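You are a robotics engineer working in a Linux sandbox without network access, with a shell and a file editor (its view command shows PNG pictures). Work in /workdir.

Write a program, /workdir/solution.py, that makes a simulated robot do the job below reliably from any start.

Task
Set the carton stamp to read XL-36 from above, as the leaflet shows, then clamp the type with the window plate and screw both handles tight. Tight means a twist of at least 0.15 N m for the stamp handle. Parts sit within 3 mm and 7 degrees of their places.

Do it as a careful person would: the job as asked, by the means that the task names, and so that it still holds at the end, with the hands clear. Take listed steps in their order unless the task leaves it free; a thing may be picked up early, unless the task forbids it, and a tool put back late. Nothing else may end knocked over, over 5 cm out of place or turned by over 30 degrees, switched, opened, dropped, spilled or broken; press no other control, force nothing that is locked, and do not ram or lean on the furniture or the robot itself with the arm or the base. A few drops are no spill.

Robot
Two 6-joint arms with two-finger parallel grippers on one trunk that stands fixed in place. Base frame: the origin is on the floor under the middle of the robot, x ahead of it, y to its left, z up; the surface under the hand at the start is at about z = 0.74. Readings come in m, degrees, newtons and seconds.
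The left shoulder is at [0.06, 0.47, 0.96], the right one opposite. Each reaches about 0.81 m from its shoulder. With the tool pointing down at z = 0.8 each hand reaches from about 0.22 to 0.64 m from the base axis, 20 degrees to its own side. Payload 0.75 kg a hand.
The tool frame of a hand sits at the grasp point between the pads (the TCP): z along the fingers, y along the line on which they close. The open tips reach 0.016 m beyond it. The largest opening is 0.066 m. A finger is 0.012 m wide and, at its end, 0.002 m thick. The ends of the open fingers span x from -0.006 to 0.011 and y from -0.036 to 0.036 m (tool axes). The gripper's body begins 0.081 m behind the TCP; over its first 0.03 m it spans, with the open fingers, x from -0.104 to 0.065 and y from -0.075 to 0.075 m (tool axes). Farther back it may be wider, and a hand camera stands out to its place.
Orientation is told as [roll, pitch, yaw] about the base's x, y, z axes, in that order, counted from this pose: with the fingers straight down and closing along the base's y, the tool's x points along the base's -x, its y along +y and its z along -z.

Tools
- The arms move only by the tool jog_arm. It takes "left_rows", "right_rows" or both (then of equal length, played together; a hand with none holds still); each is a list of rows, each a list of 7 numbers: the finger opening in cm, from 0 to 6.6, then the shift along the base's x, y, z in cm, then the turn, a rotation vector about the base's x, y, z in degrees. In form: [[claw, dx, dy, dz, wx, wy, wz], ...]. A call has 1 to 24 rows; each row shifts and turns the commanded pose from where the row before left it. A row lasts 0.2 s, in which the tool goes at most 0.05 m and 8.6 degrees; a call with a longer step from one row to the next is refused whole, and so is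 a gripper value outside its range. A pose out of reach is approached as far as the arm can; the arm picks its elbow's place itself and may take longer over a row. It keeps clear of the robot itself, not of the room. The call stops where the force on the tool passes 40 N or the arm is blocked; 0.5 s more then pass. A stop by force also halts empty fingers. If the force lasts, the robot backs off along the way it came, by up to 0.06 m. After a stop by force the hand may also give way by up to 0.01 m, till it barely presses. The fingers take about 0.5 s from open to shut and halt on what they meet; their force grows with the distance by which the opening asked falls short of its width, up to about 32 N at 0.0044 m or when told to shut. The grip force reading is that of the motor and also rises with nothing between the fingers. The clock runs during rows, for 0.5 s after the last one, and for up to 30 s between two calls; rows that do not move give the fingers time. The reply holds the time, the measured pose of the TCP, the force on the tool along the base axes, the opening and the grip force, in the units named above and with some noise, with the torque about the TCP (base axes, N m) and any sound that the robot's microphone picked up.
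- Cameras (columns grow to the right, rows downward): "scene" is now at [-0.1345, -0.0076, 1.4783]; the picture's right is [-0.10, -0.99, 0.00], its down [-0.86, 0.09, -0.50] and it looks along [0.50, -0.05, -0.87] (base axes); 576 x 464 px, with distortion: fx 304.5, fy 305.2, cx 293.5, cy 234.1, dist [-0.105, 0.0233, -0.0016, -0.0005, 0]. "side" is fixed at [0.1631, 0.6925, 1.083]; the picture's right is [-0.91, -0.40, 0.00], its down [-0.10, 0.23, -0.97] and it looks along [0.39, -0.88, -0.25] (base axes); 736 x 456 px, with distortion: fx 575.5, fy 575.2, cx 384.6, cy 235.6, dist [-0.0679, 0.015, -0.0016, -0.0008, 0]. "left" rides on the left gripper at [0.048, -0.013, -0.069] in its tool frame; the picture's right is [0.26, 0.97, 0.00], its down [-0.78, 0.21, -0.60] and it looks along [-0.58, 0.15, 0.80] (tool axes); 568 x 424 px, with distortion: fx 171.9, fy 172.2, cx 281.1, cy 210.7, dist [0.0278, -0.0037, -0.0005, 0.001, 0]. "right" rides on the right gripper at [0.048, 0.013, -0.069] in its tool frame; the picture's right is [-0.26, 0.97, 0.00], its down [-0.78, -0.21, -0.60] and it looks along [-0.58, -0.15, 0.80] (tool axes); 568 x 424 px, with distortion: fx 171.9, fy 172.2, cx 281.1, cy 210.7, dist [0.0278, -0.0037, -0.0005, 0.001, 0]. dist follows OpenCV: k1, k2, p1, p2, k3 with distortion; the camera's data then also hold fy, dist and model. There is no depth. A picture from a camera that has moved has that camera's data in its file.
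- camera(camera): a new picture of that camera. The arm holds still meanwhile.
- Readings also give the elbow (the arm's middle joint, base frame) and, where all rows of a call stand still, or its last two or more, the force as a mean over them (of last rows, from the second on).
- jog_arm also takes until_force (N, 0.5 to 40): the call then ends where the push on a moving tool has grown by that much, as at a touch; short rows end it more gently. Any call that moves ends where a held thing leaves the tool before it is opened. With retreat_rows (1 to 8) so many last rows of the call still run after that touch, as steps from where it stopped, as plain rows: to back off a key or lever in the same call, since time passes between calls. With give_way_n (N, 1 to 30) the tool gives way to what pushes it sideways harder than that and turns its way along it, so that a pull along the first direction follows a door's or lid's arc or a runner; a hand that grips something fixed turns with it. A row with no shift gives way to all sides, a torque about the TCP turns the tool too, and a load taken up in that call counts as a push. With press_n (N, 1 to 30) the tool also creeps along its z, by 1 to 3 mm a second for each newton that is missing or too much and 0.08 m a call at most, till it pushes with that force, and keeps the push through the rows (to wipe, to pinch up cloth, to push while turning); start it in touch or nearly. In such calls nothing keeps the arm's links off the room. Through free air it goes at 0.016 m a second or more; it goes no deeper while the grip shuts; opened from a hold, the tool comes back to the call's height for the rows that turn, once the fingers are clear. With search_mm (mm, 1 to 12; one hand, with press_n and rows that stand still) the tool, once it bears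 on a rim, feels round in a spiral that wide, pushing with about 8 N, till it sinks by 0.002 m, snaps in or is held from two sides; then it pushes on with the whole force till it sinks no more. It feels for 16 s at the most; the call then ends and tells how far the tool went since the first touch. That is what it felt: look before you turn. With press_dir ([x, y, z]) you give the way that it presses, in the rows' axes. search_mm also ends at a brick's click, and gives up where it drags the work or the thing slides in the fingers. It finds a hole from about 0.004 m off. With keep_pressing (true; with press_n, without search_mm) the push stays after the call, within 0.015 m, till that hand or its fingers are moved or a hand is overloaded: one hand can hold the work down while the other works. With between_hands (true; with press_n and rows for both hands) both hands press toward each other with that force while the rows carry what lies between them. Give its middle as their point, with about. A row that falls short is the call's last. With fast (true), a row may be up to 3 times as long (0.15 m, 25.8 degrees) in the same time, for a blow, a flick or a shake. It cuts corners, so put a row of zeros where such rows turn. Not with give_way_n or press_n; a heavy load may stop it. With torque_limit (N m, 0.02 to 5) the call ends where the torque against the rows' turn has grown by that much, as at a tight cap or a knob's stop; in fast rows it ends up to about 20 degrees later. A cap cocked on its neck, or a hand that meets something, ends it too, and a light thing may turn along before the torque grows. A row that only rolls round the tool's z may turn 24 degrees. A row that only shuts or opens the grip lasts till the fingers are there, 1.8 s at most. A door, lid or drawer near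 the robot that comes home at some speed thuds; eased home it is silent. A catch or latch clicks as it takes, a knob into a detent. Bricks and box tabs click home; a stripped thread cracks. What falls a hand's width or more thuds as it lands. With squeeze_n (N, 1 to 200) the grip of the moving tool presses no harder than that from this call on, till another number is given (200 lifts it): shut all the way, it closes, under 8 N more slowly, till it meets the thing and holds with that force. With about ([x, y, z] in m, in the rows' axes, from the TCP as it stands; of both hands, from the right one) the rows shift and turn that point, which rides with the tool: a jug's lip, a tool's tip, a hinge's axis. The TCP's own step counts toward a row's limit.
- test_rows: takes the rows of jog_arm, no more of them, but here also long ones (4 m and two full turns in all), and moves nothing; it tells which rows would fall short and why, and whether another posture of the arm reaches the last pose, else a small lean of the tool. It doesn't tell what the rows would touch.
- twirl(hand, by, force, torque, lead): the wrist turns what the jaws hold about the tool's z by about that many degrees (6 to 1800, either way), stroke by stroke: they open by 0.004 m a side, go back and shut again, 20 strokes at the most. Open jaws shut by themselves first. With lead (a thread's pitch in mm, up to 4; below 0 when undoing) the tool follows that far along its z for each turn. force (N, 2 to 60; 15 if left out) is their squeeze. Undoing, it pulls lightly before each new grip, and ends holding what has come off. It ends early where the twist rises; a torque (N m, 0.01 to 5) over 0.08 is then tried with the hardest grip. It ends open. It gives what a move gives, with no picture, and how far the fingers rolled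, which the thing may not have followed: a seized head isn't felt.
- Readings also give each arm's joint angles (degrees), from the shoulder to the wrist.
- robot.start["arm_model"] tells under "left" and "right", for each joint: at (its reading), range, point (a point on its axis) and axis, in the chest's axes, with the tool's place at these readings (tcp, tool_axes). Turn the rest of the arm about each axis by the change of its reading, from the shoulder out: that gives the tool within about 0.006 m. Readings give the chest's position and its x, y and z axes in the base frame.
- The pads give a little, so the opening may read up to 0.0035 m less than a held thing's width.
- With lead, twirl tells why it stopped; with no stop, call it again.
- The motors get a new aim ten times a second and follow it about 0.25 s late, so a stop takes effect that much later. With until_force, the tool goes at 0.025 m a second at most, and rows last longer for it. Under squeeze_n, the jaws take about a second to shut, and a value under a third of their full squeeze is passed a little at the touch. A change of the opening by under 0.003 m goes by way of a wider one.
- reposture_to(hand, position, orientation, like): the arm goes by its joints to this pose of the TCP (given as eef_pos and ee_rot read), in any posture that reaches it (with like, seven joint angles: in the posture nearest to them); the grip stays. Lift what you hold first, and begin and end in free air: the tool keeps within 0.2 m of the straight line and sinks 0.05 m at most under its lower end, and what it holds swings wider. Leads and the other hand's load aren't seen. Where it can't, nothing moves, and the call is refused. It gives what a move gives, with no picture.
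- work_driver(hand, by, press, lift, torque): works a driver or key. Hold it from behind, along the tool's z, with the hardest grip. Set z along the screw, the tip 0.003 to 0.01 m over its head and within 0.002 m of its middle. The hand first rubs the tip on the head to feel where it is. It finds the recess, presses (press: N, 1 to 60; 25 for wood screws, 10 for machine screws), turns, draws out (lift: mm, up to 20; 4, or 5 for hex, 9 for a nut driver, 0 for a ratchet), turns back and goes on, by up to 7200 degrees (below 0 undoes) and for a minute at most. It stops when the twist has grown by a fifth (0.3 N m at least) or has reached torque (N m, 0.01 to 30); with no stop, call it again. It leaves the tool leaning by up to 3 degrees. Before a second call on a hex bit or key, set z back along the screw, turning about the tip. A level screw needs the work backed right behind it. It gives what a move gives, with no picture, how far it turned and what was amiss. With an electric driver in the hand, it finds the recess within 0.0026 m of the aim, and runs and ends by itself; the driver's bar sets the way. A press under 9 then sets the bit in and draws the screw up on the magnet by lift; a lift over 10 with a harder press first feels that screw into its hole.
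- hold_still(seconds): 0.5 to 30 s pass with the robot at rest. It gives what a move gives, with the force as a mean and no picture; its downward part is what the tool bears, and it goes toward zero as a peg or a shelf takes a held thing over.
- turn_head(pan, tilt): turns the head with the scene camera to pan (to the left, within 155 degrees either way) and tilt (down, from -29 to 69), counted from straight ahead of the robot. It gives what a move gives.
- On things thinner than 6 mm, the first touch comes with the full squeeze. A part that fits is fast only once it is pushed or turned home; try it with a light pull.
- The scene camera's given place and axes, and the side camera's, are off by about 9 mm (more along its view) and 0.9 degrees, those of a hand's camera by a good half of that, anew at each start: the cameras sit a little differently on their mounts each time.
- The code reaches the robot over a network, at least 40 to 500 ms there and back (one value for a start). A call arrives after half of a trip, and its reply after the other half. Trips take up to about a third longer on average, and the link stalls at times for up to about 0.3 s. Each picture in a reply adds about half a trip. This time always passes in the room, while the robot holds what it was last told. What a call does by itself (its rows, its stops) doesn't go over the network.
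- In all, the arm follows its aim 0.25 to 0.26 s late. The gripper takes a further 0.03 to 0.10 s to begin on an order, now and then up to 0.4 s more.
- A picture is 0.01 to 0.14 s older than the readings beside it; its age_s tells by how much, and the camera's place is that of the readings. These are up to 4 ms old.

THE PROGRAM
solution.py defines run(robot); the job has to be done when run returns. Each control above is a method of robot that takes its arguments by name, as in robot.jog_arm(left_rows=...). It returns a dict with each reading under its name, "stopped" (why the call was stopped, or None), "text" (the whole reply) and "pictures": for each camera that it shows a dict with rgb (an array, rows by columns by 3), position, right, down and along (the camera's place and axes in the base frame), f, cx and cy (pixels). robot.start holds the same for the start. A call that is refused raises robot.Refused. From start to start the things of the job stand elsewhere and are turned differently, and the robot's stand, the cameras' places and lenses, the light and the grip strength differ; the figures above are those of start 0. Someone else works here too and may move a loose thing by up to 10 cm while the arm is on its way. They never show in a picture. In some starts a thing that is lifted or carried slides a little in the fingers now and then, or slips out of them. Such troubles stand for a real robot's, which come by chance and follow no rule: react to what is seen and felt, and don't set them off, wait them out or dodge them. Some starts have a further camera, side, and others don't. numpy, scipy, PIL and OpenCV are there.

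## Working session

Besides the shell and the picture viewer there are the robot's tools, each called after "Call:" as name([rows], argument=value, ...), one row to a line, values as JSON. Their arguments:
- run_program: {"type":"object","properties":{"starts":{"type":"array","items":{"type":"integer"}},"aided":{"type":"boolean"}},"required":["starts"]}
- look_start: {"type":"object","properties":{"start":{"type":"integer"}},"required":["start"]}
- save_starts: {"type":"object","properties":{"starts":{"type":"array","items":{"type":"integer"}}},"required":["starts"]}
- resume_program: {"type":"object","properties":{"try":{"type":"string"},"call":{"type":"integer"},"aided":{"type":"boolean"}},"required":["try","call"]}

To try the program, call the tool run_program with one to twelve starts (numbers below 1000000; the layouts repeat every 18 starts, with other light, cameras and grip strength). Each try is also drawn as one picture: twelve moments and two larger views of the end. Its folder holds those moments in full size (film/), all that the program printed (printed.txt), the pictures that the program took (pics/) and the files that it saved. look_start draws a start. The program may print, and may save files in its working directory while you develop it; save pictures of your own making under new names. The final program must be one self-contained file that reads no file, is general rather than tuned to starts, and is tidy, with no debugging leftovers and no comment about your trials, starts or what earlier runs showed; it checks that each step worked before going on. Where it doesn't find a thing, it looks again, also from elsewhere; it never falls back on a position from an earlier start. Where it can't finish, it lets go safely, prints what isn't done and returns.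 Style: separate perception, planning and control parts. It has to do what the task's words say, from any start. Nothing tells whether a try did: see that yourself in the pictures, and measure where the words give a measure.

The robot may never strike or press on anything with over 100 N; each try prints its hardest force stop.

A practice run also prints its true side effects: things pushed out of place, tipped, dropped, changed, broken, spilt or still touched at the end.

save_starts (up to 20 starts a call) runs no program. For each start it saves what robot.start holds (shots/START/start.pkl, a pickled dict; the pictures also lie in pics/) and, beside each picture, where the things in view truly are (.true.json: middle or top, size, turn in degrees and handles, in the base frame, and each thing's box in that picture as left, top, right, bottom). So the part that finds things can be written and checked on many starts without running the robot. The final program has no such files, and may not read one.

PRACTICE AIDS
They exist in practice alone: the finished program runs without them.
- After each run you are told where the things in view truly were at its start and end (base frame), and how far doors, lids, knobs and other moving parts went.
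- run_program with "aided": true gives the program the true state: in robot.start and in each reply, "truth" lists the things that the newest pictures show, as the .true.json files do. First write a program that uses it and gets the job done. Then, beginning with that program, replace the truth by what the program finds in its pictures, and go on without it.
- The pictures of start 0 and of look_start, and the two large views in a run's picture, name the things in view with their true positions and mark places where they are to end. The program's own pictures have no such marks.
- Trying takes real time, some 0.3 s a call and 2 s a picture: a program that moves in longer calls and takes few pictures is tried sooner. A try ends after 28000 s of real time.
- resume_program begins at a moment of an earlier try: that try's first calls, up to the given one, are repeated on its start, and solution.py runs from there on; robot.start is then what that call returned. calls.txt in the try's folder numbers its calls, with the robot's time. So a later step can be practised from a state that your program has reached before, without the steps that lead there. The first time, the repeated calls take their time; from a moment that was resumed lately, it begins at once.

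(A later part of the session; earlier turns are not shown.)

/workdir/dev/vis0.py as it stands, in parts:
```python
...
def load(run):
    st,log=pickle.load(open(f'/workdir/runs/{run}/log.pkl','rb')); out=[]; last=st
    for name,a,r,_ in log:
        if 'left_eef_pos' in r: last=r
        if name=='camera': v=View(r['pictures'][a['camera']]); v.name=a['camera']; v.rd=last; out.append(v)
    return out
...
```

```bash
cd /workdir; ls; ls dev tmp runs; cat dev/kin0.py; cat dev/xp.py
```

```text
dev
pics
runs
shots
solution.py
start0
tmp
dev:
__pycache__
kfit.py
kin0.py
vis0.py
xp.py

runs:
002_start1
003_start0
004_start0
005_start0
006_start0
007_start0
008_start0

tmp:
K0.pkl
a.png
an1.py
an2.py
b.png
geo.pkl
geo1.py
geo2.py
geo3.py
geo4.py
geo5.py
geo6.py
geo7.py
geo8.py
m0.png
m1.png
poses.pkl
poses2.pkl
poses3.pkl
import numpy as np
from scipy.spatial.transform import Rotation as Rot
R0=np.diag([-1.,1.,-1.])
def rx(a): c,s=np.cos(a),np.sin(a); return np.array([[1,0,0],[0,c,-s],[0,s,c]])
def ry(a): c,s=np.cos(a),np.sin(a); return np.array([[c,0,s],[0,1,0],[-s,0,c]])
def rz(a): c,s=np.cos(a),np.sin(a); return np.array([[c,-s,0],[s,c,0],[0,0,1]])
L1=np.hypot(0.3,0.05955); A1=np.arctan2(0.05955,0.3); L2=0.3; L3=0.19974
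SG={'right':1.,'left':-1.}
def shoulder(h): return np.array([0.06,-0.47*SG[h],0.96])
def fk(h,q):
    s=SG[h]; q=np.asarray(q)
    Ra=rz(s*q[0])@ry(q[1]); e=shoulder(h)+Ra@np.array([0.05955,0,0.3])
    Rb=Ra@ry(q[2]); w=e+Rb@np.array([0,0,L2])
    R=Rb@rz(s*q[3])@ry(q[4])@rz(s*q[5])
    return w+R[:,2]*L3,R
def ik(h,p,R):
    s=SG[h]; d=p-R[:,2]*L3-shoulder(h); r=np.linalg.norm(d)
    if r>L1+L2-1e-4: return None
    q0=np.arctan2(d[1],d[0]); el=np.arccos((r*r-L1*L1-L2*L2)/(2*L1*L2))
    a=np.arctan2(np.hypot(d[0],d[1]),d[2])-np.arctan2(L2*np.sin(el),L1+L2*np.cos(el))
    q1=a-A1; q2=el+A1
    M=(rz(q0)@ry(q1+q2)).T@R
    q4=np.arccos(np.clip(M[2,2],-1,1)); q3=np.arctan2(M[1,2],M[0,2]); q5=np.arctan2(M[2,1],-M[2,0])
    return np.array([s*q0,q1,q2,s*q3,q4,s*q5])
def rd(r,h):
    return np.array(r[h+'_eef_pos']),Rot.from_euler('xyz',r[h+'_ee_rot'],degrees=True).as_matrix()@R0
def rq(r,h): return np.radians(np.array(r[h+'_joint angles'])[[0,1,3,4,5,6]])
def tool(az,tilt,roll):
    """wrist offset toward azimuth az, tilt from vertical; roll 0: camera on the low side"""
    az,tilt,roll=np.radians([az,tilt,roll])
    return rz(az+np.pi)@ry(-tilt)@R0@rz(roll)
if __name__=='__main__':
    import pickle
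    for s in range(3):
        st=pickle.load(open(f'/workdir/shots/{s}/start.pkl','rb'))
        for h in SG:
            q=np.radians(np.array(st['arm_model'][h]['at'])[[0,1,3,4,5,6]]); p,R=fk(h,q); p2,R2=rd(st,h)
            print(np.round((p-p2)*1e3,2),np.round(Rot.from_matrix(R@R2.T).as_rotvec(degrees=True),2),np.round(np.degrees(ik(h,p2,R2)-q),2))
            c=st['pictures'][h]; print('  cam',np.round(R.T@(c['position']-p),4),np.round(R.T@c['right'],3),np.round(R.T@c['down'],3),np.round(R.T@c['along'],3),c['f'],c['cx'],c['cy'],c['dist'])
    print(tool(0,30,0))
import sys; sys.path.insert(0,'/workdir/dev')
from kin0 import *
import pickle, time
class X:
    def __init__(s,robot):
        s.robot=robot; s.r=robot.start; s.cmd={h:rd(s.r,h) for h in SG}; s.log=[]; s.claw={'left':6.6,'right':6.6}; s.n=0
    def call(s,name,**k):
        r=getattr(s.robot,name)(**k); s.n+=1
        if 'left_eef_pos' in r: s.r=r
        s.log.append((name,k,{a:b for a,b in r.items() if a not in('text',)},{h:s.cmd[h] for h in SG}))
        if r.get('stopped'): print('STOP',r['stopped'])
        for a in r:
            if 'reach' in a: print(a,r[a])
        return r
    def rows(s,h,poses,**k):
        p,R=s.cmd[h]; rows=[]
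        for p1,R1 in poses:
            d=(p1-p)*100; w=Rot.from_matrix(R1@R.T).as_rotvec(degrees=True); n=int(max(1,np.ceil(np.linalg.norm(d)/4.9),np.ceil(np.linalg.norm(w)/8.4)))
            rows+=[[s.claw[h],*map(float,d/n),*map(float,w/n)]]*n; p,R=p1,R1
        s.cmd[h]=(p,R)
        for i in range(0,len(rows),24): r=s.call('jog_arm',**{h+'_rows':rows[i:i+24]},**k)
        return r
    def go(s,h,p,R,step=0.03,rebase=True):
        p=np.array(p,float)
        if rebase: s.cmd[h]=rd(s.r,h)
        q0=rq(s.r,h); q1=ik(h,p,R)
        assert q1 is not None and q1[1]<np.radians(69) and abs(q1[5])<np.radians(172),(p,None if q1 is None else np.degrees(q1))
        pa,Ra=s.cmd[h]
        P=[fk(h,q0+(q1-q0)*t) for t in np.linspace(0,1,50)]
        dl=sum(np.linalg.norm(P[i+1][0]-P[i][0]) for i in range(49)); da=sum(Rot.from_matrix(P[i+1][1]@P[i][1].T).magnitude() for i in range(49))
        n=int(max(1,np.ceil(dl/step),np.ceil(np.degrees(da)/6.5)))
        poses=[]
        for t in np.arange(1,n+1)/n:
            pp,RR=fk(h,q0+(q1-q0)*t); pp[2]=max(pp[2],min(pa[2],p[2])); poses.append((pp,RR))
        poses[-1]=(p,R)
        return s.rows(h,poses)
    def err(s,h):
        p,R=rd(s.r,h); pc,Rc=s.cmd[h]
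        return np.round((p-pc)*1e3,1),np.round(Rot.from_matrix(R@Rc.T).as_rotvec(degrees=True),1),s.r[h+'_ft_force']
    def pic(s,c): return s.call('camera',camera=c)['pictures'][c]
    def save(s,n='log.pkl'): pickle.dump((s.robot.start,s.log),open(n,'wb'))
def aim(h,target,az,tilt,roll,dist):
    """tool pose whose camera looks at target (a point above the fingers in the image) from dist"""
    R=tool(az,tilt,roll); c=np.array([0.048,0.012*SG[h],-0.069])
    d=np.array([-0.25,-0.1*SG[h],0.96]); d/=np.linalg.norm(d)
    return np.array(target)-R@(c+d*dist),R
```

```bash
cd /workdir; cat dev/vis0.py; cat dev/kfit.py; cat solution.py
```

```text
import numpy as np, cv2, pickle
from scipy.spatial.transform import Rotation as Rot
def rv(w): return cv2.Rodrigues(np.asarray(w,float))[0]
class View:
    def __init__(s,pic):
        s.rgb=pic['rgb']; s.img=s.rgb.astype(np.float32); s.h,s.w=s.rgb.shape[:2]
        s.f=np.array([pic['f'],pic.get('fy',pic['f'])]); s.c=np.array([pic['cx'],pic['cy']]); s.k=np.array(pic['dist'],float)
        M=np.array([pic['right'],pic['down'],pic['along']],float).T; U,_,V=np.linalg.svd(M); s.R=U@V; s.t=np.array(pic['position'],float)
        s.R0,s.t0=s.R.copy(),s.t.copy(); s.free=np.ones((s.h,s.w),bool)
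    def pix(s,C):
        z=np.maximum(C[...,2],1e-4); x=C[...,0]/z; y=C[...,1]/z; r=np.minimum(x*x+y*y,5.0); k=s.k
        g=1+r*(k[0]+r*(k[1]+r*k[4]))
        u=x*g+2*k[2]*x*y+k[3]*(r+2*x*x); v=y*g+k[2]*(r+2*y*y)+2*k[3]*x*y
        return np.stack([u,v],-1)*s.f+s.c
    def cam(s,P): return (P-s.t)@s.R
    def proj(s,P): return s.pix(s.cam(P))
    def rays(s,uv):
        K=np.array([[s.f[0],0,s.c[0]],[0,s.f[1],s.c[1]],[0,0,1]])
        n=cv2.undistortPointsIter(np.asarray(uv,float).reshape(-1,1,2),K,s.k,None,None,(3,30,1e-8)).reshape(-1,2)
        d=np.c_[n,np.ones(len(n))]@s.R.T; return d/np.linalg.norm(d,axis=1)[:,None]
    def onz(s,uv,z):
        d=s.rays(uv); return s.t+d*((z-s.t[2])/d[:,2])[:,None]
    def ok(s,uv,C,m=3):
        o=(C[...,2]>0.01)&(uv[...,0]>m)&(uv[...,0]<s.w-1-m)&(uv[...,1]>m)&(uv[...,1]<s.h-1-m)&(C[...,0]**2+C[...,1]**2<5*C[...,2]**2)
        i=np.clip(np.nan_to_num(uv),0,[s.w-1,s.h-1]).round().astype(int)
        return o&s.free[i[...,1],i[...,0]]
def samp(img,uv):
    sh=uv.shape[:-1]; m=uv.reshape(-1,2).astype(np.float32); n=len(m); pad=(-n)%512
    m=np.vstack([m,np.zeros((pad,2),np.float32)]).reshape(-1,512,2)
    o=cv2.remap(img,m,None,cv2.INTER_LINEAR,borderMode=cv2.BORDER_REPLICATE)
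    return o.reshape(-1,*img.shape[2:])[:n].reshape(*sh,*img.shape[2:])
def box_edges(lo,hi,which='tbv'):
    x,y,z=zip(lo,hi); E=[]
    for k,zz in zip('bt',z):
        if k in which:
            c=[(x[0],y[0],zz),(x[1],y[0],zz),(x[1],y[1],zz),(x[0],y[1],zz)]; E+=[(c[i],c[(i+1)%4]) for i in range(4)]
    if 'v' in which: E+=[((a,b,z[0]),(a,b,z[1])) for a in x for b in y]
    return E
def hidden(P,t,boxes,eps=2e-4):
    B=np.array(boxes,float); lo=B[:,0]+eps; hi=B[:,1]-eps; d=t-P; d[np.abs(d)<1e-9]=1e-9
    a=(lo[None]-P[:,None])/d[:,None]; b=(hi[None]-P[:,None])/d[:,None]
    t0=np.minimum(a,b).max(2); t1=np.maximum(a,b).min(2)
    return ((t1>np.maximum(t0,0))&(t0<1)).any(1)
def sample_edges(v,E,px=5):
    """returns edge index and fraction, spaced about px apart in the picture"""
    E=np.array(E,float); I=[];F=[]
    for i,(a,b) in enumerate(E):
        f=np.linspace(0,1,200); P=a+(b-a)*f[:,None]; C=v.cam(P); uv=v.pix(C); ok=v.ok(uv,C)
        ds=np.linalg.norm(np.diff(uv,axis=0),axis=1)*(ok[1:]&ok[:-1]); S=np.r_[0,np.cumsum(ds)]
        if S[-1]<5: continue
        n=max(1,int((S[-1]-4)/px)+1); ss=np.linspace(2.5,S[-1]-2.5,n) if n>1 else [S[-1]/2]
        ff=np.interp(ss,S,f); I+=[i]*n; F+=list(ff)
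    return np.array(I,int),np.array(F)
def search(v,P,T,rng,img=None):
    uv=v.proj(P); t=v.proj(P+T*1e-4)-uv; t/=np.linalg.norm(t,axis=1)[:,None]+1e-12; n=np.c_[-t[:,1],t[:,0]]
    s=np.arange(-rng-1,rng+1.01,0.5)
    g=uv[:,None,None]+n[:,None,None]*s[None,:,None,None]+t[:,None,None]*np.array([-1.,0,1])[None,None,:,None]
    pr=samp(v.img if img is None else img,g).mean(2)
    G=np.linalg.norm(pr[:,2:]-pr[:,:-2],axis=-1); ss=s[1:-1]
    pk=(G[:,1:-1]>=G[:,2:])&(G[:,1:-1]>G[:,:-2])
    sc=np.where(pk,np.minimum(G[:,1:-1],60)*np.exp(-0.5*(ss[1:-1]/(0.8*rng))**2),0); j=sc.argmax(1)+1; r=np.arange(len(P))
    a,b,c=G[r,j-1],G[r,j],G[r,j+1]; off=ss[j]+0.25*(a-c)/np.minimum(a-2*b+c,-1e-6)
    w=np.clip((b-4)/20,0,1)*(sc.max(1)>0)
    return uv+n*np.clip(off,-rng-1,rng+1)[:,None],n,w
def fit_cam(v,E,boxes,ranges=(8,5,3,2,1.5),prior=(0.02,0.2)):
    E=np.array(E,float); Rp,tp=v.R.copy(),v.t.copy()
    for rng in ranges:
        I,F=sample_edges(v,E)
        if len(I)<10: return None
        P=E[I,0]+(E[I,1]-E[I,0])*F[:,None]; T=E[I,1]-E[I,0]; T/=np.linalg.norm(T,axis=1)[:,None]
        C=v.cam(P); k=~hidden(P,v.t,boxes)&v.ok(v.pix(C),C); P,T,I,F=P[k],T[k],I[k],F[k]
        q,n,w=search(v,P,T,rng)
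        for it in range(6):
            C=v.cam(P); r=((v.pix(C)-q)*n).sum(1)
            g=np.stack([((v.pix(C+e*1e-5)-v.pix(C))*n).sum(1)/1e-5 for e in np.eye(3)],1)@v.R.T
            J=np.c_[-g,-np.cross(P-v.t,g)]
            W=w/(1+(r/(0.25*rng))**2)**2
            L=np.diag([1/prior[0]**2]*3+[1/prior[1]**2]*3); e=np.r_[v.t-tp,Rot.from_matrix(v.R@Rp.T).as_rotvec()]
            H=J.T@(J*W[:,None])+L; d=-np.linalg.solve(H,J.T@(W*r)+L@e)
            v.t=v.t+d[:3]; v.R=rv(d[3:])@v.R
    good=(np.abs(r)<0.8)&(w>0.2)
    return dict(I=I,F=F,q=q,n=n,w=w,r=r,P=P,good=good,cov=np.linalg.inv(H))
def draw(v,E,boxes,z=2,col=(0,255,0),im=None):
    E=np.array(E,float)
    if im is None: im=cv2.resize(v.rgb[...,::-1],None,fx=z,fy=z,interpolation=cv2.INTER_CUBIC)
    I,F=sample_edges(v,E,3)
    if len(I):
        P=E[I,0]+(E[I,1]-E[I,0])*F[:,None]; P=P[~hidden(P,v.t,boxes)]
        for u in (v.proj(P)+.5)*z-.5: cv2.circle(im,tuple(int(round(a*8)) for a in u),4,col,-1,cv2.LINE_AA,3)
    return im
def load(run):
    st,log=pickle.load(open(f'/workdir/runs/{run}/log.pkl','rb')); out=[]; last=st
    for name,a,r,_ in log:
        if 'left_eef_pos' in r: last=r
        if name=='camera': v=View(r['pictures'][a['camera']]); v.name=a['camera']; v.rd=last; out.append(v)
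    return out
def finger_free(vs):
    for h in ('left','right'):
        S=[v for v in vs if v.name==h]
        m=np.percentile(np.array([v.img.mean(2) for v in S]),80,axis=0)<85
        m=cv2.dilate(m.astype(np.uint8),np.ones((9,9),np.uint8))>0
        for v in S: v.free=~m
def coarse(v,O):
    r,g,b=np.moveaxis(v.img,2,0); s=r+g+b+20
    blue=cv2.GaussianBlur(((b-r)/s>0.12).astype(np.float32),(0,0),2); wood=cv2.GaussianBlur(((r-b)/s>0.115).astype(np.float32),(0,0),2)
    X,Y=np.meshgrid(np.arange(-.2,.2,.012),np.arange(-.31,.31,.012)); A=np.c_[X.ravel(),Y.ravel(),0*X.ravel()]
    isw=(A[:,0]>-.14)&(A[:,0]<.18)&(abs(A[:,1])<.245)&~((abs(A[:,0])<.027)&(abs(A[:,1])<.09))
    X,Y=np.meshgrid(np.arange(-.045,.046,.006),np.arange(-.11,.111,.006)); B=np.c_[X.ravel(),Y.ravel(),0*X.ravel()+.017]
    isb=(abs(B[:,0])<.027)&(abs(B[:,1])<.09)&~((abs(B[:,0])<.0105)&(abs(B[:,1])<.047))
    best=(-1e9,None); c=np.zeros(3)
    for step,n in ((2.5,3),(0.8,2)):
        g=np.arange(-n,n+1)*np.radians(step)
        for w in np.array(np.meshgrid(g,g,g)).reshape(3,-1).T+c:
            R=rv(w)@v.R0; sc=0
            for Pp,lab,m,k in ((A,isw,wood,1),(B,isb,blue,1)):
                C=(Pp+O-v.t0)@R; uv=v.pix(C); ok=v.ok(uv,C)
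                if ok.any(): sc-=k*np.abs(samp(m,uv[ok])-lab[ok]).sum()-0.2*ok.sum()
            if sc>best[0]: best=(sc,w)
        c=best[1]
    v.R=rv(c)@v.R0; v.t=v.t0.copy()
from kin0 import *
from scipy.optimize import least_squares
import cv2
def rv(w): return cv2.Rodrigues(np.asarray(w,float))[0]
def cam_nom(h):
    s=SG[h]; al=np.array([-0.5773,-0.1533*s,0.8020]); ri=np.array([-0.2565*s,0.9665,0]); al/=np.linalg.norm(al); ri-=al*(al@ri); ri/=np.linalg.norm(ri)
    return np.array([0.048,0.0122*s,-0.0693]),np.array([ri,np.cross(al,ri),al]).T
def chain(h,q):
    s=SG[h]; S=shoulder(h); R1=rz(s*q[0]); Ra=R1@ry(q[1]); e=S+Ra@np.array([0.05955,0,0.3]); Rb=Ra@ry(q[2]); w=e+Rb[:,2]*L2
    Rc=Rb@rz(s*q[3]); Rd=Rc@ry(q[4]); R=Rd@rz(s*q[5]); p=w+R[:,2]*L3
    ax=np.array([[0,0,s],R1[:,1],R1[:,1],s*Rb[:,2],Rc[:,1],s*R[:,2]]); pts=np.array([S,S,e,e,w,w])
    return p,R,ax,pts
def gravity(h,q):
    p,R,ax,pts=chain(h,q); S,e,w=pts[0],pts[2],pts[4]
    M=[(0.79,S+(e-S)*0.72,1),(0.32,e+(w-e)*.35,2),(0.41,e+(w-e)*.84,3),(0.115,w+R[:,2]*.047,4),(0.42,p+R@[-0.034,0,-0.105],5),(0.17,p+R@[0,0,-0.05],5)]
    return np.array([sum(ax[j]@np.cross(c-pts[j],[0,0,-9.81*m]) for m,c,k in M if k>=j) for j in range(6)])
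def qread(v):
    tc,Rc=cam_nom(v.name); R=v.R0@Rc.T; p=v.t0-R@tc
    return ik(v.name,p,R)
def predict(h,q,g,x):
    qq=q+x[:6]+x[12:18]*g+x[18:24]*np.tanh(g/0.02)
    p,R=fk(h,qq); tc,Rc=cam_nom(h)
    return R@rv(x[9:12])@Rc,p+R@(tc+x[6:9])+x[24:27]
def fit(vs,h,sig):
    S=[v for v in vs if v.name==h and v.good]
    def res(x):
        o=[]
        for v in S:
            R,t=predict(h,v.q,v.g,x*sig); o.append(np.r_[(t-v.t)/1e-3,Rot.from_matrix(R@v.R.T).as_rotvec(degrees=True)/0.25])
        return np.r_[np.concatenate(o),x]
    r=least_squares(res,np.zeros(len(sig)),loss='soft_l1',f_scale=2); e=res(r.x)[:-len(sig)].reshape(-1,6)*[1,1,1,.25,.25,.25]
    return r.x*sig,e
D=np.radians(1)
SIG=dict(off=np.r_[[4*D]*6,[.004]*3,[.6*D]*3,[1e-9]*15],grav=np.r_[[4*D]*6,[.004]*3,[.6*D]*3,[1e-9,.3*D,.5*D,2*D,2*D,4*D],[1e-9]*9],
 play=np.r_[[4*D]*6,[.004]*3,[.6*D]*3,[1e-9,.3*D,.5*D,2*D,2*D,4*D],[1e-9]*3,[1*D]*3,[1e-9]*3],all=np.r_[[4*D]*6,[.004]*3,[.6*D]*3,[1e-9,.3*D,.5*D,2*D,2*D,4*D],[1e-9]*3,[1*D]*3,[.01]*3])
import sys; sys.path.insert(0,'/workdir/dev')
from xp import *
from kfit import gravity
np.set_printoptions(precision=2,suppress=True,linewidth=200)
D=np.radians(1)
def run(robot):
    x=X(robot); rng=np.random.default_rng(1); h='right'
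    x.go('left',[0.3,0.4,1.0],tool(0,0,0+180),rebase=False)
    p,R=rd(x.r,h); x.cmd[h]=(p+[0,0,.009],R0)
    def rep(tag):
        qc=ik(h,*x.cmd[h]); q=ik(h,*rd(x.r,h)); g=gravity(h,q)
        print(tag,'u',(qc-q)/D+g*[0,.15,.14,.9,.6,0],'p',(rd(x.r,h)[0]-P)*1e3); return q
    for P,R in [([0.52,-0.04,0.85],tool(-90,28,180))]:
        x.go(h,np.array(P)+[0,0,0.04],R,rebase=False); rep('above')
        x.go(h,P,R,rebase=False); rep('at')
        for k in range(5): x.rows(h,[x.cmd[h]]); rep('zero')
        q=rep('.'); g=gravity(h,q); print(g,q/D)
        x.rows(h,[fk(h,q-g*[0,.15,.14,.9,.6,0]*D)]); rep('relax')
        for k in range(6): x.rows(h,[x.cmd[h]]); rep('zero')
        for k in range(4): x.call('hold_still',seconds=0.5); rep('hold')
        for k in range(4): x.call('hold_still',seconds=3); rep('hold3')
        for j,ds in ((1,[1.2,1.4,1.6,-1.0,-1.2,-1.4,-1.6,1.4]),(2,[.6,.8,1.2,-.6,-.8,-1.2]),(0,[.3,.5,-.3,-.5]),(4,[.3,.6,1,-.3,-.6,-1]),(3,[.3,.6,1,-.3,-.6,-1])):
            for d in ds:
                q=ik(h,*rd(x.r,h)); c=q-gravity(h,q)*[0,.15,.14,.9,.6,0]*D; e=np.eye(6)[j]*d*D
                x.rows(h,[fk(h,c+e)]*3+[fk(h,c+e*.3)]); q2=ik(h,*rd(x.r,h)); print(j,d,'moved',(q2-q)/D)
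    x.save()
```

View /workdir/start0/pics/000_scene.png

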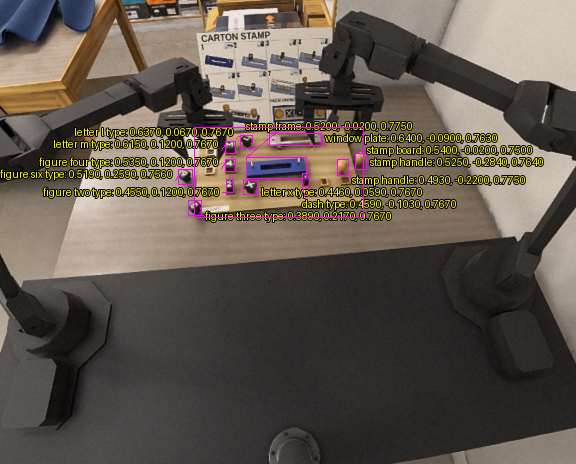

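View /workdir/start0/pics/000_side.png

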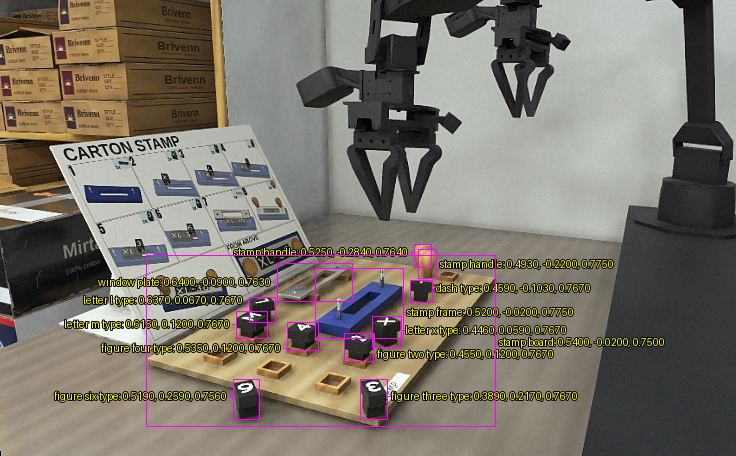

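```bash
cd /workdir; ls runs/005_start0/pics | head -80 | tr '\n' ' '; cat > tmp/lay.py <<'E'
import pickle,json,glob,numpy as np
for s in range(18):
    T={}
    for f in glob.glob(f'/workdir/shots/{s}/pics/*.true.json'):
        d=json.load(open(f))
        L=d if isinstance(d,list) else d.get('things',d)
        for t in L:
            T[(t['name'],tuple(t['centre']))]=t
    print('start',s,'side' if glob.glob(f'/workdir/shots/{s}/pics/*side*') else '')
    for k,t in sorted(T.items()):
        n=t['name']
        if any(a in n for a in('two','four',' m ','board','plate','leaflet')): continue
        print('   ',n.replace('figure ','').replace('letter ','').replace(' type','').replace('stamp ',''),t['centre'],t.get('yaw'),t.get('tilt',''),end=';')
    print()
E
python tmp/lay.py; cat shots/0/pics/000_scene.true.json | head -60
```

```text
000_left.json 000_left.png 000_right.json 000_right.png 000_scene.json 000_scene.png 000_side.json 000_side.png 006_right.json 006_right.png 010_right.json 010_right.png 013_right.json 013_right.png 017_right.json 017_right.png 020_right.json 020_right.png 024_right.json 024_right.png 028_right.json 028_right.png 031_right.json 031_right.png 035_right.json 035_right.png 039_right.json 039_right.png 042_right.json 042_right.png 046_right.json 046_right.png 050_right.json 050_right.png 053_right.json 053_right.png 057_right.json 057_right.png 062_right.json 062_right.png 066_right.json 066_right.png 070_right.json 070_right.png 074_right.json 074_right.png 077_right.json 077_right.png 081_right.json 081_right.png 084_right.json 084_right.png 088_right.json 088_right.png 091_right.json 091_right.png 095_right.json 095_right.png 100_right.json 100_right.png 105_left.json 105_left.png 108_left.json 108_left.png 112_left.json 112_left.png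 117_left.json 117_left.png 122_left.json 122_left.png 127_left.json 127_left.png 130_left.json 130_left.png 134_left.json 134_left.png 137_left.json 137_left.png 140_left.json 140_left.png start 0 side
    dash [0.459, -0.103, 0.767] 97.0 0;    six [0.519, 0.259, 0.756] 48.0 0;    three [0.389, 0.217, 0.767] 41.0 0;    l [0.637, 0.067, 0.767] -38.0 0;    x [0.446, 0.059, 0.767] 155.0 0;    frame [0.52, -0.02, 0.775] -90.0 0;    handle [0.493, -0.22, 0.775] 104.0 0;    handle [0.525, -0.284, 0.764] -86.0 0;
start 1 side
    dash [0.389, -0.121, 0.767] -47.0 0;    six [0.409, 0.173, 0.767] 100.0 0;    three [0.46, 0.225, 0.756] -32.0 0;    l [0.647, 0.207, 0.756] -127.0 0;    x [0.4, -0.032, 0.767] 131.0 0;    frame [0.52, -0.07, 0.775] -90.0 0;    handle [0.292, -0.239, 0.755] -16.0 78;    handle [0.577, -0.222, 0.775] 111.0 0;
start 2 side
    dash [0.357, -0.116, 0.756] -45.0 0;    six [0.385, 0.15, 0.756] -85.0 0;    three [0.658, 0.15, 0.756] 171.0 0;    l [0.415, -0.145, 0.767] 13.0 0;    x [0.389, -0.068, 0.767] 73.0 0;    frame [0.52, -0.12, 0.775] -90.0 0;    handle [0.383, 0.009, 0.775] 72.0 0;    handle [0.393, -0.235, 0.775] -10.0 0;
start 3 side
    dash [0.444, -0.289, 0.767] -84.0 0;    six [0.469, 0.154, 0.756] 143.0 0;    three [0.677, -0.064, 0.767] 77.0 0;    l [0.389, -0.074, 0.767] -51.0 0;    x [0.573, -0.419, 0.756] 123.0 0;    frame [0.52, -0.12, 0.775] -90.0 0;    handle [0.393, -0.323, 0.775] -4.0 0;    handle [0.408, -0.481, 0.755] -32.0 78;
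start 4 side
    dash [0.528, -0.182, 0.767] 112.0 0;    six [0.414, 0.047, 0.767] -83.0 0;    three [0.361, 0.217, 0.756] -159.0 0;    l [0.42, -0.081, 0.767] 45.0 0;    x [0.421, -0.261, 0.767] -139.0 0;    frame [0.52, -0.02, 0.775] -90.0 0;    handle [0.483, -0.309, 0.764] -154.0 0;    handle [0.63, -0.253, 0.775] -160.0 0;
start 5 side
    dash [0.467, -0.316, 0.746] 37.0 90;    six [0.41, 0.058, 0.767] 68.0 0;    three [0.397, 0.138, 0.767] -105.0 0;    l [0.47, 0.242, 0.756] -50.0 0;    x [0.427, -0.112, 0.767] -63.0 0;    frame [0.52, -0.02, 0.775] -90.0 0;    handle [0.365, -0.121, 0.764] 25.0 0;    handle [0.539, -0.255, 0.775] 134.0 0;
start 6 side
    dash [0.495, -0.28, 0.756] -93.0 0;    six [0.403, 0.096, 0.767] 35.0 0;    three [0.366, 0.222, 0.756] 89.0 0;    l [0.591, 0.275, 0.756] -175.0 0;    x [0.582, -0.024, 0.767] 140.0 0;    frame [0.52, -0.02, 0.775] -90.0 0;    handle [0.362, -0.238, 0.764] -4.0 0;    handle [0.399, -0.054, 0.775] -159.0 0;
start 7 side
    dash [0.623, -0.355, 0.746] -9.0 90;    six [0.386, 0.042, 0.767] -141.0 0;    three [0.486, 0.226, 0.756] 115.0 0;    l [0.356, -0.084, 0.756] -123.0 0;    x [0.587, -0.139, 0.767] -35.0 0;    frame [0.52, -0.07, 0.775] -90.0 0;    handle [0.254, -0.329, 0.755] 109.0 78;    handle [0.419, -0.17, 0.775] 161.0 0;
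start 8 side
    dash [0.394, -0.217, 0.767] 135.0 0;    six [0.576, 0.198, 0.767] 120.0 0;    three [0.666, 0.04, 0.767] 170.0 0;    l [0.647, 0.268, 0.749] 173.0 90;    x [0.345, -0.116, 0.754] -109.0 68;    frame [0.52, -0.02, 0.775] -90.0 0;    handle [0.429, 0.01, 0.775] -40.0 0;    handle [0.44, -0.286, 0.764] 55.0 0;
start 9 side
    dash [0.444, -0.284, 0.756] -158.0 0;    six [0.405, 0.245, 0.756] 157.0 0;    three [0.552, 0.223, 0.767] -147.0 0;    l [0.641, 0.053, 0.767] -176.0 0;    x [0.502, -0.18, 0.767] -14.0 0;    frame [0.52, -0.02, 0.775] -90.0 0;    handle [0.389, -0.098, 0.775] 121.0 0;    handle [0.426, -0.177, 0.775] -32.0 0;
start 10 side
    dash [0.62, 0.051, 0.767] -6.0 0;    six [0.421, -0.079, 0.767] -62.0 0;    three [0.458, 0.026, 0.767] -47.0 0;    l [0.456, 0.272, 0.749] 22.0 90;    x [0.39, -0.16, 0.767] 85.0 0;    frame [0.52, -0.02, 0.775] -90.0 0;    handle [0.472, -0.316, 0.764] -30.0 0;    handle [0.574, -0.291, 0.764] 68.0 0;
start 11 side
    dash [0.365, 0.069, 0.756] -93.0 0;    six [0.412, 0.172, 0.767] -136.0 0;    three [0.557, 0.222, 0.767] -68.0 0;    l [0.471, 0.216, 0.767] 72.0 0;    x [0.481, -0.25, 0.767] 61.0 0;    frame [0.52, -0.02, 0.775] -90.0 0;    handle [0.366, -0.217, 0.764] -6.0 0;    handle [0.427, -0.061, 0.775] 157.0 0;
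start 12 side
    dash [0.555, -0.14, 0.767] -139.0 0;    six [0.442, 0.249, 0.756] 93.0 0;    three [0.383, 0.061, 0.767] 178.0 0;    l [0.449, -0.04, 0.767] 103.0 0;    x [0.365, -0.121, 0.756] 149.0 0;    frame [0.52, -0.02, 0.775] -90.0 0;    handle [0.425, 0.01, 0.775] 78.0 0;    handle [0.582, -0.382, 0.755] 28.0 78;
start 13 side
    dash [0.577, -0.309, 0.767] 59.0 0;    six [0.389, 0.076, 0.767] -55.0 0;    three [0.363, 0.135, 0.756] -105.0 0;    l [0.42, 0.205, 0.756] 28.0 0;    x [0.35, -0.172, 0.754] 114.0 68;    frame [0.52, -0.07, 0.775] -90.0 0;    handle [0.424, -0.026, 0.775] -14.0 0;    handle [0.44, -0.163, 0.775] -72.0 0;
start 14 side
    dash [0.415, -0.059, 0.767] -126.0 0;    six [0.463, 0.255, 0.754] 172.0 68;    three [0.359, 0.103, 0.756] -86.0 0;    l [0.608, 0.059, 0.767] -93.0 0;    x [0.516, -0.313, 0.756] 90.0 0;    frame [0.52, -0.02, 0.775] -90.0 0;    handle [0.39, -0.293, 0.764] 124.0 0;    handle [0.461, 0.05, 0.775] -87.0 0;
start 15 side
    dash [0.476, -0.312, 0.756] -111.0 0;    six [0.486, 0.214, 0.767] -161.0 0;    three [0.58, -0.034, 0.767] 168.0 0;    l [0.684, 0.25, 0.756] 6.0 0;    x [0.517, -0.262, 0.767] 116.0 0;    frame [0.52, -0.02, 0.775] -90.0 0;    handle [0.262, -0.113, 0.755] 86.0 90;    handle [0.383, -0.23, 0.775] -33.0 0;
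start 16 side
    dash [0.575, -0.276, 0.756] 68.0 0;    six [0.424, 0.24, 0.756] 93.0 0;    three [0.56, 0.278, 0.756] 178.0 0;    l [0.588, 0.06, 0.767] -114.0 0;    x [0.419, -0.081, 0.767] 77.0 0;    frame [0.52, -0.02, 0.775] -90.0 0;    handle [0.418, -0.029, 0.775] 139.0 0;    handle [0.519, -0.32, 0.764] -166.0 0;
start 17 side
    dash [0.406, -0.207, 0.767] 70.0 0;    six [0.718, 0.203, 0.754] 129.0 68;    three [0.488, 0.21, 0.756] -58.0 0;    l [0.386, 0.153, 0.767] -34.0 0;    x [0.469, -0.238, 0.767] -105.0 0;    frame [0.52, -0.07, 0.775] -90.0 0;    handle [0.361, -0.037, 0.764] -124.0 0;    handle [0.547, -0.371, 0.764] -100.0 0;
{"time_s": 0.0, "things": [{"name": "letter x type", "centre": [0.446, 0.059, 0.767], "size": [0.022, 0.032, 0.032], "yaw": 155.0, "tilt": 0, "foot_top_z": [0.751, 0.783], "box": [243, 180, 257, 194]}, {"name": "letter l type", "centre": [0.637, 0.067, 0.767], "size": [0.018, 0.032, 0.032], "yaw": -38.0, "tilt": 0, "foot_top_z": [0.751, 0.783], "box": [240, 135, 252, 148]}, {"name": "dash type", "centre": [0.459, -0.103, 0.767], "size": [0.013, 0.032, 0.032], "yaw": 97.0, "tilt": 0, "foot_top_z": [0.751, 0.783], "box": [302, 173, 309, 186]}, {"name": "figure three type", "centre": [0.389, 0.217, 0.767], "size": [0.019, 0.032, 0.032], "yaw": 41.0, "tilt": 0, "foot_top_z": [0.751, 0.783], "box": [188, 200, 201, 215]}, {"name": "figure six type", "centre": [0.519, 0.259, 0.756], "size": [0.02, 0.032, 0.032], "yaw": 48.0, "tilt": 0, "foot_top_z": [0.74, 0.772], "box": [178, 169, 192, 184]}, {"name": "window plate", "centre": [0.64, -0.09, 0.763], "size": [0.17, 0.042, 0.005], "yaw": -90.0, "tilt": 0, "foot_top_z": [0.761, 0.766], "box": [269, 133, 321, 145]}, {"name": "stamp handle", "centre": [0.525, -0.284, 0.764], "size": [0.032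, 0.032, 0.049], "yaw": -86.0, "tilt": 0, "foot_top_z": [0.74, 0.789], "box": [355, 153, 366, 169]}, {"name": "stamp handle", "centre": [0.493, -0.22, 0.775], "size": [0.032, 0.032, 0.049], "yaw": 104.0, "tilt": 0, "foot_top_z": [0.751, 0.8], "box": [337, 159, 348, 175]}, {"name": "figure two type", "centre": [0.455, 0.12, 0.767], "size": [0.017, 0.032, 0.032], "yaw": -90.0, "tilt": 0, "foot_top_z": [0.751, 0.783], "box": [226, 179, 233, 192]}, {"name": "figure four type", "centre": [0.535, 0.12, 0.767], "size": [0.024, 0.032, 0.032], "yaw": -90.0, "tilt": 0, "foot_top_z": [0.751, 0.783], "box": [225, 159, 235, 171]}, {"name": "stamp frame", "centre": [0.52, -0.02, 0.775], "size": [0.18, 0.054, 0.049], "yaw": -90.0, "tilt": 0, "foot_top_z": [0.751, 0.8], "box": [246, 157, 306, 178]}, {"name": "letter m type", "centre": [0.615, 0.12, 0.767], "size": [0.025, 0.032, 0.032], "yaw": -90.0, "tilt": 0, "foot_top_z": [0.751, 0.783], "box": [225, 141, 235, 153]}, {"name": "stamp board", "centre": [0.54, -0.02, 0.75], "size": [0.49, 0.32, 0.021], "yaw": -90.0, "tilt": 0, "foot_top_z": [0.74, 0.761], "box": [194, 127, 363, 217]}]}
```

```bash
cd /workdir; python - <<'E'
import cv2,numpy as np
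fs=['006','013','024','035','046','057']
ims=[cv2.imread(f'runs/005_start0/pics/{f}_right.png') for f in fs]
cv2.imwrite('tmp/a.png',np.vstack([np.hstack(ims[:2]),np.hstack(ims[2:4]),np.hstack(ims[4:])]))
E
```

```text
(no output)
```

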